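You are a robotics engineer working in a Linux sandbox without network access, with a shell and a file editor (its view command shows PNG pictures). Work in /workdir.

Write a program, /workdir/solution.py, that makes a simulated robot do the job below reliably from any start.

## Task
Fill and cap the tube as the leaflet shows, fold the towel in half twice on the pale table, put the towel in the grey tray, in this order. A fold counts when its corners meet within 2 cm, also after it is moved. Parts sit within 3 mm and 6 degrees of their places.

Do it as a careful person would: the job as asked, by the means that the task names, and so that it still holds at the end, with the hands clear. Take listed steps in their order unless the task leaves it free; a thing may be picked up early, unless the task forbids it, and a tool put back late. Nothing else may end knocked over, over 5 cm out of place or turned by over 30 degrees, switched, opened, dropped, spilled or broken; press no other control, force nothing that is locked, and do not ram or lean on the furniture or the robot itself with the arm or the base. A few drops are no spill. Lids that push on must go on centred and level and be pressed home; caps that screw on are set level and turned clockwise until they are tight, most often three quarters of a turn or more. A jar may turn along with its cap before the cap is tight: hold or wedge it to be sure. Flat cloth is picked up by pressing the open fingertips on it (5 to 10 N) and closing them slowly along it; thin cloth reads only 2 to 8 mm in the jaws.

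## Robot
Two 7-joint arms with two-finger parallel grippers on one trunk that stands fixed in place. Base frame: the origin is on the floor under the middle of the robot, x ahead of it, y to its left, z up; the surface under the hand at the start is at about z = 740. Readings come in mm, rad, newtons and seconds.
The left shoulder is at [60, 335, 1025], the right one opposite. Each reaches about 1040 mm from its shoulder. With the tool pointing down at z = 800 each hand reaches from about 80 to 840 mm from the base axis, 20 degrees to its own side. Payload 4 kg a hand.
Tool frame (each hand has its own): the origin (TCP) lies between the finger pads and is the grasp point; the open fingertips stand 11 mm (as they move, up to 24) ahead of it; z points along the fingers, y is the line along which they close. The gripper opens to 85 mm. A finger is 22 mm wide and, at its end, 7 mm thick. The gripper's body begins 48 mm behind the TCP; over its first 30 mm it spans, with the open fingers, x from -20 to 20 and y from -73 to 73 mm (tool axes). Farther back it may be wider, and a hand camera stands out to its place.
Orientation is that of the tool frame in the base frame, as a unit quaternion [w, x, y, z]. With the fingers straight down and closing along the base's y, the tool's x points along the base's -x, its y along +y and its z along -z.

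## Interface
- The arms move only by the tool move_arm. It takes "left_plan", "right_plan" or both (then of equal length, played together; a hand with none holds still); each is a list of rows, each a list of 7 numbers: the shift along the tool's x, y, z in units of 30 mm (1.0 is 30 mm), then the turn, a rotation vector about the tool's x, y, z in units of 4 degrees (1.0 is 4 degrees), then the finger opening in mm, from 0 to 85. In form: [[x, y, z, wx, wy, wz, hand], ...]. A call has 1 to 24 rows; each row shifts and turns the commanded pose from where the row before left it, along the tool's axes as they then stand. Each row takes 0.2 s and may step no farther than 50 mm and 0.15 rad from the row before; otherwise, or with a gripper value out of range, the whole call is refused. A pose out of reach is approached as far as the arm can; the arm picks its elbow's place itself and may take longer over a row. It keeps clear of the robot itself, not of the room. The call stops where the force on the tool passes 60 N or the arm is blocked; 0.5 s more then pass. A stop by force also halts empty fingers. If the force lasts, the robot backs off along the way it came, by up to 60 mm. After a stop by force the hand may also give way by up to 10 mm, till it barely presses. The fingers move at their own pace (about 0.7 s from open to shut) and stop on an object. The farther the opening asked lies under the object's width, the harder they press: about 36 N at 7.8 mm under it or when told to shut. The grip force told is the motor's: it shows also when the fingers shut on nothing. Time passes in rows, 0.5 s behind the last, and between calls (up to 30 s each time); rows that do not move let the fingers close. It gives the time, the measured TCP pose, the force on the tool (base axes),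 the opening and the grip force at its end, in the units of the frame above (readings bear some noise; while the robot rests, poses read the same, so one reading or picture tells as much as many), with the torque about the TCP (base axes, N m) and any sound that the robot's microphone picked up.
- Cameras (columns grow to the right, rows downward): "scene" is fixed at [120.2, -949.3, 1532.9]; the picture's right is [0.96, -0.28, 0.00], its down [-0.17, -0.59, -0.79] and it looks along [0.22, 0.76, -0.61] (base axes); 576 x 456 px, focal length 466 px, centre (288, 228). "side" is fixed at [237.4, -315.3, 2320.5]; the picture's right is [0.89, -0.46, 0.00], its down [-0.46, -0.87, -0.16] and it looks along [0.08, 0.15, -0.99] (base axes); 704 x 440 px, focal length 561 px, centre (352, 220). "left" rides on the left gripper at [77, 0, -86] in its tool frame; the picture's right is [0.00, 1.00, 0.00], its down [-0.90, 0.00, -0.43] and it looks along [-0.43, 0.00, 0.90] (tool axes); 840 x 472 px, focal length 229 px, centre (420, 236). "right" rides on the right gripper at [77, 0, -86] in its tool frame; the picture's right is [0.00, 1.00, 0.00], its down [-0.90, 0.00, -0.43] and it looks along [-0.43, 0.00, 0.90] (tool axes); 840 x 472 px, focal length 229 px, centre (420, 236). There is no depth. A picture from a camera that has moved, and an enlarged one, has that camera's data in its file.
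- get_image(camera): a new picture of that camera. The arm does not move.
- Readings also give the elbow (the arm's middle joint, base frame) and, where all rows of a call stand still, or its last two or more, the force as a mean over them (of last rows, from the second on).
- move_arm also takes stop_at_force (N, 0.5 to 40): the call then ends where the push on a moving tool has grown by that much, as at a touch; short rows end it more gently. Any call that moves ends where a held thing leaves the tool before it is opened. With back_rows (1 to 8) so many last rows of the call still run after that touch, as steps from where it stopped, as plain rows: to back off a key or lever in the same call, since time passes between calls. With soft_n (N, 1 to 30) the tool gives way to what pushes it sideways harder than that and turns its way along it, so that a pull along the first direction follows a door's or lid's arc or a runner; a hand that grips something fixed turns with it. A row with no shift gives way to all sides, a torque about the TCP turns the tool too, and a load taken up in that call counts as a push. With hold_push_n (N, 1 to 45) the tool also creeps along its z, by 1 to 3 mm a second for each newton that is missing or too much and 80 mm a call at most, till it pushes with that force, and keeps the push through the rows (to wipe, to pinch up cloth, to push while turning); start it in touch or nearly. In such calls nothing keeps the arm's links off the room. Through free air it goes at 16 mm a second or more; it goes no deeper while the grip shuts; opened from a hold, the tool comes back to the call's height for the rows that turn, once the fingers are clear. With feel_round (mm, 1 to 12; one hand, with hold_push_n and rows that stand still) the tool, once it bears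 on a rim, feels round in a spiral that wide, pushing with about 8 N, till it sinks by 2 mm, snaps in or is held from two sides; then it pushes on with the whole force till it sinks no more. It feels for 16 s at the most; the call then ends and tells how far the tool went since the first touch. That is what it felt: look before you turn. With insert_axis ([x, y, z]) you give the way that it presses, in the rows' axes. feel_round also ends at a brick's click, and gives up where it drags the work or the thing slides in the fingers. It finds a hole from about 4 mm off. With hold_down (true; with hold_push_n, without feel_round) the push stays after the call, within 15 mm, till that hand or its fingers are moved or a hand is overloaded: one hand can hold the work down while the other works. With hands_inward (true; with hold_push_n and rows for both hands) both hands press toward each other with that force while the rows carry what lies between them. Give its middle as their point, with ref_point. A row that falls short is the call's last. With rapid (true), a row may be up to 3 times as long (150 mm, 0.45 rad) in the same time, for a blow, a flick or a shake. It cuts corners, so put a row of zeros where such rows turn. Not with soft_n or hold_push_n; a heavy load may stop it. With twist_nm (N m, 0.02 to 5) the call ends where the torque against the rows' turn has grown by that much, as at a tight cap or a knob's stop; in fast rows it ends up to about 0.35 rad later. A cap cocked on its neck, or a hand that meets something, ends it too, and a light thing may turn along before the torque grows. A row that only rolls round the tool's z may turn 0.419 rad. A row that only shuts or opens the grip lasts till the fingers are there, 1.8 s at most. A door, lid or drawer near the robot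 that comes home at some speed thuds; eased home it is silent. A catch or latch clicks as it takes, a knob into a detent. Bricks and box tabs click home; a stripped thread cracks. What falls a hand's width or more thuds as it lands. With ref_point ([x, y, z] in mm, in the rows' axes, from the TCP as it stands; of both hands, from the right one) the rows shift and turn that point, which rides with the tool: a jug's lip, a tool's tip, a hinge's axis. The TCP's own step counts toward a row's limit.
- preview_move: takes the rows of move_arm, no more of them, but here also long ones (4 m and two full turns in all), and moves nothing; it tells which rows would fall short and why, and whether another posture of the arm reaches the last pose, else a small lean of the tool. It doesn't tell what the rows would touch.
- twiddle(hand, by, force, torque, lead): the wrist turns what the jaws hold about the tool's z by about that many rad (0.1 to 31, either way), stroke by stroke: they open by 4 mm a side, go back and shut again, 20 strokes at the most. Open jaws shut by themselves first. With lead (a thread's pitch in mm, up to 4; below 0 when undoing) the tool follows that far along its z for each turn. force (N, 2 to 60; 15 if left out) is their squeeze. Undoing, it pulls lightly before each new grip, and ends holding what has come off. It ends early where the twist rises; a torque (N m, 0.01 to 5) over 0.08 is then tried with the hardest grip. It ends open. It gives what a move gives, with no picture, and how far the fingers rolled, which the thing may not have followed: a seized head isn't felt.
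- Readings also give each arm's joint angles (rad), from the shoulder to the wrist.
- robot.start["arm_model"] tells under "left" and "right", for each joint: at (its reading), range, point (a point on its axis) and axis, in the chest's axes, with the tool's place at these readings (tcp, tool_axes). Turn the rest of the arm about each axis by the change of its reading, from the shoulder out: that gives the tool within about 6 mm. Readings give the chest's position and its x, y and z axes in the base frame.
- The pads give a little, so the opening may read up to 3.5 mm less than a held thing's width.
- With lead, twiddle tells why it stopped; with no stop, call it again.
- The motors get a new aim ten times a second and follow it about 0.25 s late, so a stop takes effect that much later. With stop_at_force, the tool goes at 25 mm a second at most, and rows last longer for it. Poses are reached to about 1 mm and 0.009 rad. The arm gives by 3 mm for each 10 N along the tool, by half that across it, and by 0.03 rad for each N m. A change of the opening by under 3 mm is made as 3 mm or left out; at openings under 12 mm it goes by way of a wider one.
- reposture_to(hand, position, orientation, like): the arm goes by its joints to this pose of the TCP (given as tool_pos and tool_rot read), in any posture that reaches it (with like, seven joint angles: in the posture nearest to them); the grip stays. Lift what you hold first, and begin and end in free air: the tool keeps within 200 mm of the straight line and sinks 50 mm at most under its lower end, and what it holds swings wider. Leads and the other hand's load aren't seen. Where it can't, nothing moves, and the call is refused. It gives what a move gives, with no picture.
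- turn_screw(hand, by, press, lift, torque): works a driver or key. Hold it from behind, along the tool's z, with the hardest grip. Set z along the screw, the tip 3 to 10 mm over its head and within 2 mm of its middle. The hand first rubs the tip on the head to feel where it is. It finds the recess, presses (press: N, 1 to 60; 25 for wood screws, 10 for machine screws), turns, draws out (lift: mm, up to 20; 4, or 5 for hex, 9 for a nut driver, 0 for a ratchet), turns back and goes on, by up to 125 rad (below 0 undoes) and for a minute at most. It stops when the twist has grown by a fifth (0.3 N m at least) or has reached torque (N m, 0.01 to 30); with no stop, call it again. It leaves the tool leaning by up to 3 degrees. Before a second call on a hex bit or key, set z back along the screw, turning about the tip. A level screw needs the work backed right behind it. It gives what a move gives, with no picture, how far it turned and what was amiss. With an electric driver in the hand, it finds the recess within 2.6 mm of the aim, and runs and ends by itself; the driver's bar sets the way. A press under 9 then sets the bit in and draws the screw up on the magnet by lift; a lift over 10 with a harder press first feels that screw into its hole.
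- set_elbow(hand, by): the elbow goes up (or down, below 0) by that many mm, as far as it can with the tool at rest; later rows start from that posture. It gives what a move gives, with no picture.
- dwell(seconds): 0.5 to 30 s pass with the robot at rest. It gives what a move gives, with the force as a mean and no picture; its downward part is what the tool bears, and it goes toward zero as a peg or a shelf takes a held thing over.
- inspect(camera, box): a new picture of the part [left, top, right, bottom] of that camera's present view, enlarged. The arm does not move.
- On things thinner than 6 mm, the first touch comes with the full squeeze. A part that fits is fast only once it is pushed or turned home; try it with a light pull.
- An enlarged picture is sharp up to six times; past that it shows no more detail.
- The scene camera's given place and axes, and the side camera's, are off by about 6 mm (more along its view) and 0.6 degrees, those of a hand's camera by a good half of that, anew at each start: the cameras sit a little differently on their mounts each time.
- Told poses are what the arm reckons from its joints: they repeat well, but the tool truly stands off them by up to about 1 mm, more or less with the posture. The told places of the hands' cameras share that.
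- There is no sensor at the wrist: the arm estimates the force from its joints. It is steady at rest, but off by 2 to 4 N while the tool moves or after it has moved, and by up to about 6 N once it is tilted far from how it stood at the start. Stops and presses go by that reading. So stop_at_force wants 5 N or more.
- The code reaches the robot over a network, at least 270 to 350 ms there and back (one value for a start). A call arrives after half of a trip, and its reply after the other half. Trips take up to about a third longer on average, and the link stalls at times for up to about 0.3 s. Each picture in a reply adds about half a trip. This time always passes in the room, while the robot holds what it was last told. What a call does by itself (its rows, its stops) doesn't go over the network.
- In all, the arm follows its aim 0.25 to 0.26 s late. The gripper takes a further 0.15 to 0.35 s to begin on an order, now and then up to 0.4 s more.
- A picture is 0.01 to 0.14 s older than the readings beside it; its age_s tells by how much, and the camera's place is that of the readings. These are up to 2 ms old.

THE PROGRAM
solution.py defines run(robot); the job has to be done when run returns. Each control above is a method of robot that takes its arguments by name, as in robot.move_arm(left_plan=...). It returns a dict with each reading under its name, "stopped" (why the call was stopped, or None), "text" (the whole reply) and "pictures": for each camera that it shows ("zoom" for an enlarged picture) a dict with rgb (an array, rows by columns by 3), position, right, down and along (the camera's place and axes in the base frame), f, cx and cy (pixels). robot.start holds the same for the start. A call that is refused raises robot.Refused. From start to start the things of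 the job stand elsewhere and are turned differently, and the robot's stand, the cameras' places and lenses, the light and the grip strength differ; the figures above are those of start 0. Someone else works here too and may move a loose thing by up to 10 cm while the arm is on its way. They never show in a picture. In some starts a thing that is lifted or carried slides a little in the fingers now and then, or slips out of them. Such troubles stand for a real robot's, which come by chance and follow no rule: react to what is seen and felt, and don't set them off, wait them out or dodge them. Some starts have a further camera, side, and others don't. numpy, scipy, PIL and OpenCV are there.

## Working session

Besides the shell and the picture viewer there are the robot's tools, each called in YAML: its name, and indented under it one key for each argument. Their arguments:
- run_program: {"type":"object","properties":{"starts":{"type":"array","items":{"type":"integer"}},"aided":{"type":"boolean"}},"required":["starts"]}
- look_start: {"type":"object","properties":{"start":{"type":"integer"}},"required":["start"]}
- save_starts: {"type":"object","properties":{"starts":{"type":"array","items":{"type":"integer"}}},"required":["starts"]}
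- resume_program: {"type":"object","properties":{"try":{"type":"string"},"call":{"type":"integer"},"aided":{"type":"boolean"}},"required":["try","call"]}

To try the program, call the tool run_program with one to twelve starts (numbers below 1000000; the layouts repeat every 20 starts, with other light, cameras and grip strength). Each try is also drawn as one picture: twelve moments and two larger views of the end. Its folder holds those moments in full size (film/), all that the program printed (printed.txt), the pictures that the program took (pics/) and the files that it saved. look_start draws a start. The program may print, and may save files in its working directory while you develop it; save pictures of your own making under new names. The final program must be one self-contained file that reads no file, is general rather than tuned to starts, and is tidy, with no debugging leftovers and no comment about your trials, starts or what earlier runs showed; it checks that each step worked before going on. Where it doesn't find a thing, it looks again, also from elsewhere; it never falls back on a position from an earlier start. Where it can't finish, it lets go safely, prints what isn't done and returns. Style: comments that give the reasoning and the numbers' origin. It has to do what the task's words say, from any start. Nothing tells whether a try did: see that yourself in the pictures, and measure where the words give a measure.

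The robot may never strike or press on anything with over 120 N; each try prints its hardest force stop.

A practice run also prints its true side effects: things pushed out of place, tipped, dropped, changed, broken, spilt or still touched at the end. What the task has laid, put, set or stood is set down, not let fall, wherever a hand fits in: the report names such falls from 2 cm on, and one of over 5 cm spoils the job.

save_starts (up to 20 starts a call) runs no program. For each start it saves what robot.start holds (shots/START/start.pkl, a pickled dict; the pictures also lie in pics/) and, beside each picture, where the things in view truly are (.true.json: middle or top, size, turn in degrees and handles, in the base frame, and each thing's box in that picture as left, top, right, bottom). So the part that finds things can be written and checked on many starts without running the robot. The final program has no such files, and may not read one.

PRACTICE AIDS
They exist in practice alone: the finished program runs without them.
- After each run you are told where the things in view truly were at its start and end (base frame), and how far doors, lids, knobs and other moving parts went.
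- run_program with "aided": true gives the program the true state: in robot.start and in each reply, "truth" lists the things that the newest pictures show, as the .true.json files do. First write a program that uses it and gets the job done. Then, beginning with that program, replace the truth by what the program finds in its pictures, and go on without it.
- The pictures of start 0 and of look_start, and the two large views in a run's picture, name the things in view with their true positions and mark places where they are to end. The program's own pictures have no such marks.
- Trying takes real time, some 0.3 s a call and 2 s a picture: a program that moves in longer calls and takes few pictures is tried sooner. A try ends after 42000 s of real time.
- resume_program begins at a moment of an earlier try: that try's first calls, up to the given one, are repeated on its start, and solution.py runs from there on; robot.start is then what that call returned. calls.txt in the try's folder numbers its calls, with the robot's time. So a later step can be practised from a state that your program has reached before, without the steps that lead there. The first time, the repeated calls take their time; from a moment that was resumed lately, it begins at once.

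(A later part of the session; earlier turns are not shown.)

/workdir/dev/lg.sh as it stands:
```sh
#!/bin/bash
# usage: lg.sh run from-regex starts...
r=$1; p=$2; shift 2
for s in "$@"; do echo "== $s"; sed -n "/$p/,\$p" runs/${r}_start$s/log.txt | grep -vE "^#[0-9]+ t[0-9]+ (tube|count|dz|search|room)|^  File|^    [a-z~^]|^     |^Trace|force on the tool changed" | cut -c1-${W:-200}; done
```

View /tmp/m.png

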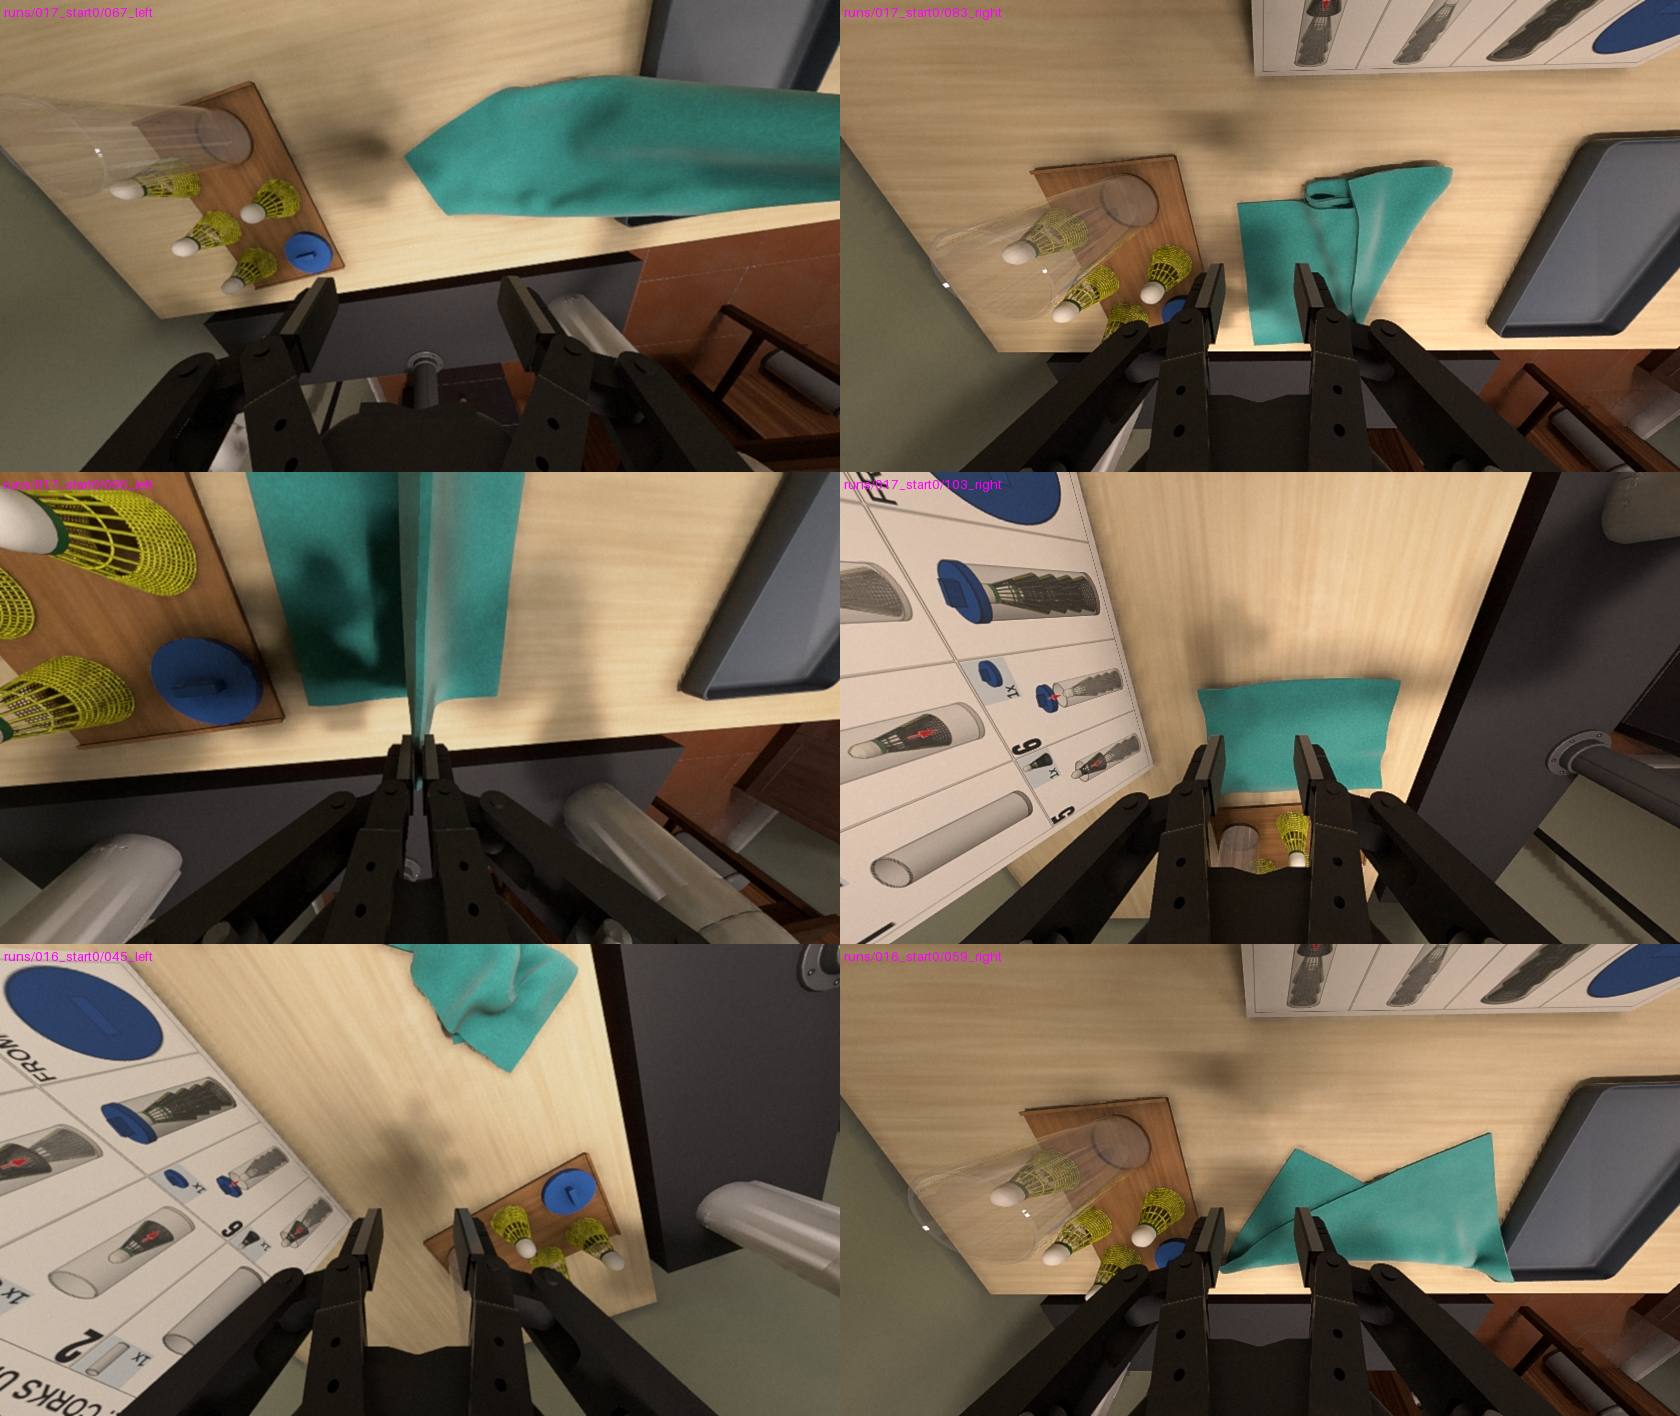

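```bash
cd /workdir && sed -n '/def spread/,/# -- folding/p' runs/016_start0/solution.py; python - <<'E'
import cv2,numpy as np
a=cv2.imread('runs/017_start0/092_scene.png'); b=cv2.imread('runs/017_start0/095_left.png')[100:300,250:550]; c=cv2.imread('runs/017_start0/096_right.png')[100:300,300:600]
d=cv2.imread('runs/017_start0/100_left.png')[100:300,270:570]; e=cv2.imread('runs/017_start0/101_right.png')[100:300,270:570]
f=lambda x:cv2.resize(x,None,fx=2,fy=2,interpolation=cv2.INTER_CUBIC)
M=np.vstack([np.hstack([f(b),f(c)]),np.hstack([f(d),f(e)])])
A=np.zeros((800,576,3),np.uint8);A[:456]=a
cv2.imwrite('/tmp/m.png',np.hstack([A,M]))
E
```

```text
    def spread(self):
        """From any heap to both hands on the corners of a short edge."""
        outline = Outline(self.hover("right", (self.far - 110, self.left - 200), 1060, -90), CLOTH + 7)
        middle = outline.points.mean(axis=0)
        tips = [tip for tip in outline.tips if self.tip_grip("right", tip, -70)]
        if not tips:
            raise Amiss("no tip of the towel is free")
        self.take_tip("right", max(tips, key=lambda tip: length(tip.p - middle)), -70)
        # Hung from a corner, the lowest point is the opposite one. It is laid out as a tail.
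        x, y = self.far - 185, self.left - 60
        self.go({"right": [self.arms.pose("right").but(z=950), Pose([x, y, 1290], -70, (20, 18))]})
        note('@hang')
        self.go({"right": [Pose([x, y - 10, 1240], -70, (12, 15)), Pose([x, y - 130, 1100], -70, (0, 10)), Pose([x, y - 340, 1020], -70)]}, 40)
        tail = max(Outline(self.hover("left", (x + 20, y), 1030, 90)).tips, key=lambda tip: tip.p[1], default=None)
        note('@tail', tail)
        if tail is None:
            raise Amiss("the towel's tail was not found")
        # The diagonal leaves a corner 59 degrees from the short edge and 31 from the long one.
        drag = self.arms.pose("right").p[:2] - tail.p
        edge = int(np.argmin([unit(drag) @ e for e in tail.edges]))
        if tail.clean:
            self.take_corners({"left": (tail, edge, 90)})
        else:
            self.take_tip("left", tail, 90)

        # With the diagonal held taut, the other two corners hang down and are laid out ahead.
        x = self.far - 55
        self.go({"left": self.arms.pose("left").but(z=950), "right": self.arms.pose("right").but(by=(0, 30, 10))}, 40)
        span = self.pull_taut(x, 300, 440, 540)
        note('@diagonal')
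        self.both([self.side_by_side(x, span, 260), self.side_by_side(x - 100, span, 160),
                   self.side_by_side(max(x - 200, 290), span, 55, -15)], 30)
        note('@laid')
        self.let_go(["left"])
        held, freed = (self.arms.pose(hand).p[:2] for hand in ("right", "left"))
        tips = Outline(self.hover("left", freed + (160, -120), 1000, 60)).tips
        note('@flaps', *tips)
        tips = [tip for tip in tips if 340 < length(tip.p - held) < 470 and abs(tip.angle - 90) < 30
                and unit(held - tip.p) @ tip.edges[1] > 0.85]
        if not tips:
            raise Amiss("the next corner does not show")
        self.take_corners({"left": (max(tips, key=lambda tip: min(tip.runs)), 1, 60)})
        # The crease along the diagonal is near level when the towel hangs from a long edge, so
        # its own weight opens it. Drawn over the table, it then lies flat.
        x = self.far - 30
        span = self.pull_taut(x, 320, 370, 460)
        self.arms.fingers(HANDS, [0] * 4)
        note('@long')
        if DEV: self.arms.look('scene')
        self.both([self.side_by_side(self.far, span, 275), self.side_by_side(self.far - 230, span, 80, -20),
                   self.side_by_side(self.far - 265, span, 40, -25)], 30)
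        note('@flat')
        self.let_go(HANDS)

    def side_by_side(self, x, span, height, lean=0):
        """The hands on a line across the table. Near its shoulder the right one has to lean."""
        return (tips_at((x, self.left - INSET), height, 90), tips_at((x, self.left - INSET - span), height, -90, (lean, 0)))

    def pull_taut(self, x, height, slack, most):
        """Draws the hands apart till the cloth between them pulls. Returns their distance."""
        self.both([self.side_by_side(x, slack, height)], 35)
        self.arms.move({"right": self.side_by_side(x, most, height)[1]}, 5, stop_at_force=7)
        note('@taut', self.span(), self.arms.now["left_force"], self.arms.now["right_force"])
        return self.span() - 6

    # -- folding
```

View /tmp/m.png

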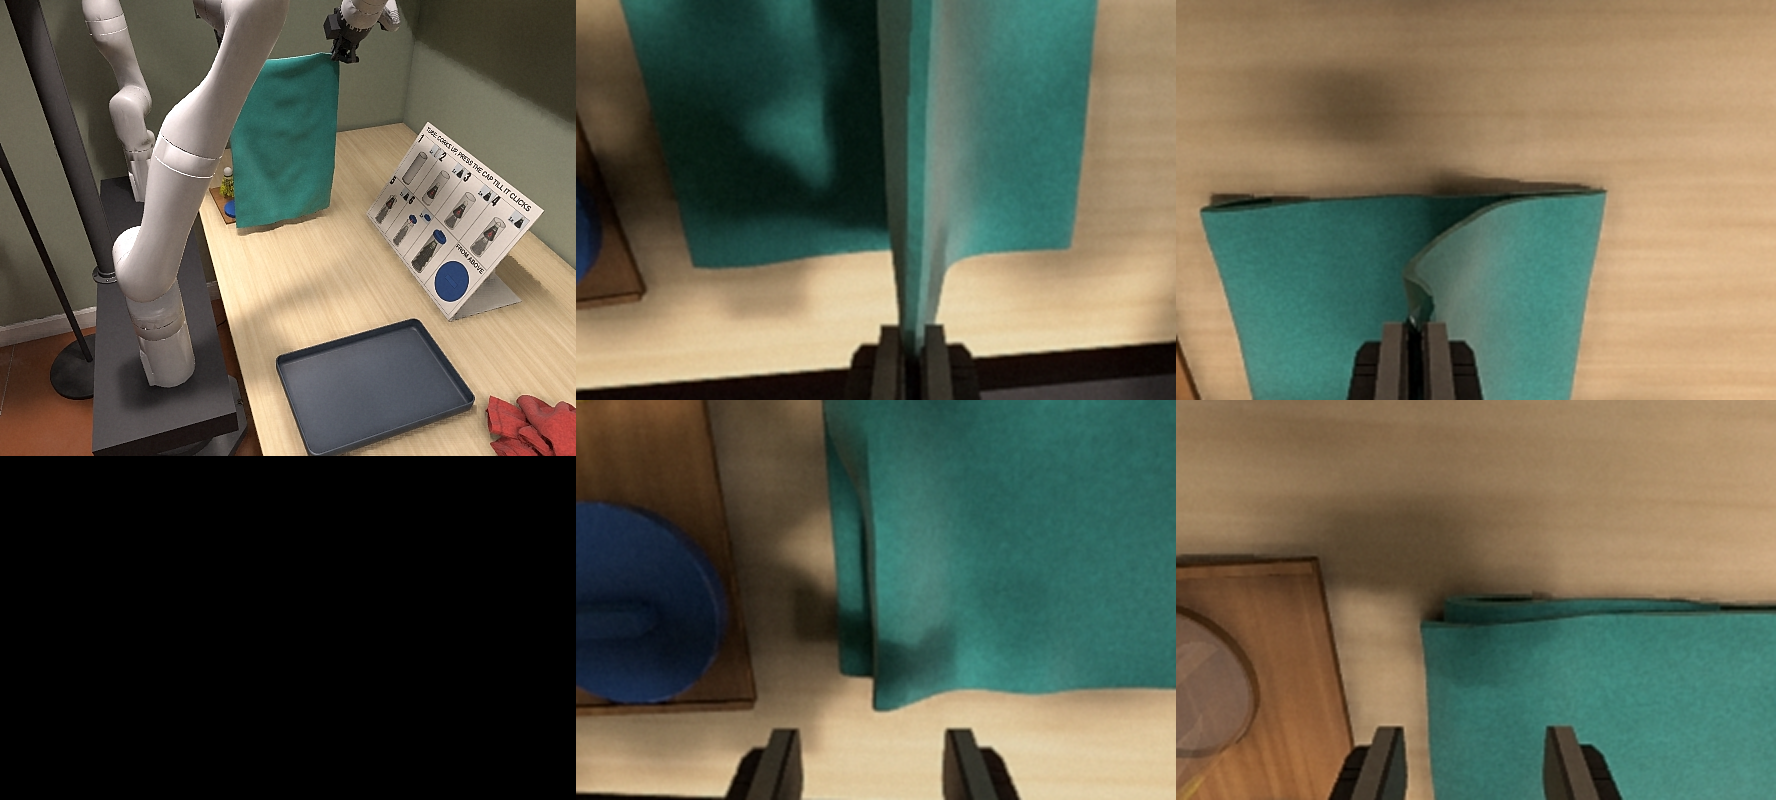

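```bash
cd /workdir && for r in 015 016; do for d in runs/${r}_start*; do echo $d: $(ls $d | grep -E 'png' | tail -n +12 | tr '\n' ' '); done; done; W=150 dev/lg.sh 015 '@tail' 0 2 4 7 8 | grep -E '==|@tail|@pinched|@laid|@flaps|@taut|@hanging|Amiss'
```

```text
runs/015_start0: 026_right.png 033_left.png 035_left.png 044_right.png 046_right.png 054_scene.png 057_left.png 058_right.png 062_left.png 063_right.png 065_right.png film.png
runs/015_start14: 034_right.png 036_right.png 038_right.png 040_right.png 042_right.png 049_left.png 051_left.png 061_right.png film.png
runs/015_start17: 026_right.png 028_right.png film.png
runs/015_start2: 026_right.png 033_left.png 035_left.png 044_right.png 046_right.png 054_scene.png 057_left.png 058_right.png 062_left.png 063_right.png 065_right.png film.png
runs/015_start4: 026_right.png 033_left.png 035_left.png 044_right.png 046_right.png 054_scene.png 057_left.png 058_right.png 062_left.png 063_right.png 065_right.png film.png
runs/015_start7: 027_right.png 029_right.png film.png
runs/015_start8: 027_right.png film.png
runs/016_start0: 025_right.png 032_left.png 034_left.png 045_left.png 047_left.png 054_scene.png 059_right.png 061_left.png film.png
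runs/016_start14: 034_right.png 036_right.png 038_right.png 040_right.png 042_right.png 049_left.png 051_left.png 062_left.png film.png
runs/016_start2: 027_right.png 034_left.png 036_left.png 047_left.png 049_left.png 056_scene.png 061_right.png film.png
runs/016_start4: 027_right.png 034_left.png 036_left.png 047_left.png 049_left.png film.png
runs/016_start7: 027_right.png 034_left.png 036_left.png 047_left.png film.png
runs/016_start8: 027_right.png 034_left.png 036_left.png 047_left.png film.png
== 0
#33 t76 @tail <413,7 a92 r119/164 C> | 389,-144,0 414,9,0 369,-246,56 376,-337,282
#37 t87 @pinched left | 392,-139,1 418,-4,-1 381,-235,59 376,-337,282 | l 402,-8,1 w4.4
#40 t96 @laid | 440,-31,2 291,84,48 498,-260,0 301,-402,78
#44 t104 @flaps <291,-387 a82 r266/80 C> <498,-254 a91 r207/266 C> <436,-29 a90 r138/79 C> <277,48 a82 r8/33> <255,-107 a181 r8/168> <252,-146 a187 r1
#48 t113 @pinched right | 432,-40,5 291,84,48 504,-247,0 267,-380,4 | r 418,-30,1 w4.0
#51 t120 @taut 238.5 [4.2, 0.3, -1.4] [-4.0, -0.4, 0.1] | 552,-63,249 284,-66,247 364,-172,6 308,-184,2
#53 t124 @hanging | 549,53,450 286,54,448 357,26,149 395,59,55 | l 299,65,445 w4.4 r 531,38,441 w4.0
<run_path>.Amiss: no straight edge with two corners shows
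== 2
#33 t79 @tail <344,-6 a84 r61/154 C> | 403,-216,0 345,-7,0 383,-265,62 371,-375,281
#37 t90 @pinched left | 405,-214,2 349,-19,2 387,-265,62 371,-375,281 | l 339,-25,0 w3.6
#40 t98 @laid | 436,-70,3 287,43,51 509,-321,1 298,-437,77
#44 t107 @flaps <225,-410 a84 r103/235 C> <330,-419 a142 r212/89> <505,-322 a91 r247/222 C> <429,-71 a92 r136/70 C> <302,-7 a226 r8/8> <270,7 a33 r173
#48 t117 @pinched right | 427,-85,5 287,43,51 512,-312,0 276,-426,4 | r 411,-75,0 w4.0
#51 t123 @taut 227.2 [4.6, -2.7, 0.1] [-3.3, -1.5, -1.0] | 544,-105,252 285,-104,250 352,-293,0 284,-198,0
#53 t128 @hanging | 540,10,453 288,15,450 388,40,123 476,-25,31 | l 302,24,445 w3.2 r 521,-4,441 w4.0
<run_path>.Amiss: no straight edge with two corners shows
== 4
#33 t76 @tail <463,14 a74 r130/65 C> | 312,-175,0 459,12,5 380,-362,51 384,-373,262
#37 t86 @pinched left | 313,-172,0 458,2,-2 371,-358,50 383,-373,262 | l 454,-4,1 w3.5
#40 t94 @laid | 455,-42,3 297,46,25 427,-303,0 308,-436,54
#44 t103 @flaps <268,-455 a21 r107/8> <424,-305 a88 r110/118 C> <450,-43 a91 r198/217 C> <278,29 a64 r305/192> | 455,-42,3 297,46,26 427,-303,0 294,-4
#48 t110 @pinched right | 447,-56,5 295,45,26 432,-289,0 300,-401,35 | r 432,-48,1 w4.5
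#51 t116 @taut 241.9 [3.1, 0.2, -1.9] [-4.3, 1.1, 2.2] | 553,-91,250 295,-98,227 490,-201,0 345,-299,0
#53 t120 @hanging | 552,22,453 298,18,425 367,56,112 468,-8,33 | l 298,40,443 w3.1 r 534,10,441 w3.8
<run_path>.Amiss: no straight edge with two corners shows
== 7
== 8
```

```bash
cd /workdir && python - <<'E'
import cv2,numpy as np
rows=[]
for s in (0,2,4):
    a=cv2.imread(f'runs/015_start{s}/044_right.png')[60:400,170:770]
    b=cv2.imread(f'runs/015_start{s}/054_scene.png')[20:250,170:400]; b=cv2.resize(b,(340,340),interpolation=cv2.INTER_CUBIC)
    c=cv2.imread(f'runs/015_start{s}/058_right.png')[20:360,170:670]
    rows.append(np.hstack([a,b,c]))
cv2.imwrite('/tmp/m.png',np.vstack(rows))
E
```

```text
(no output)
```

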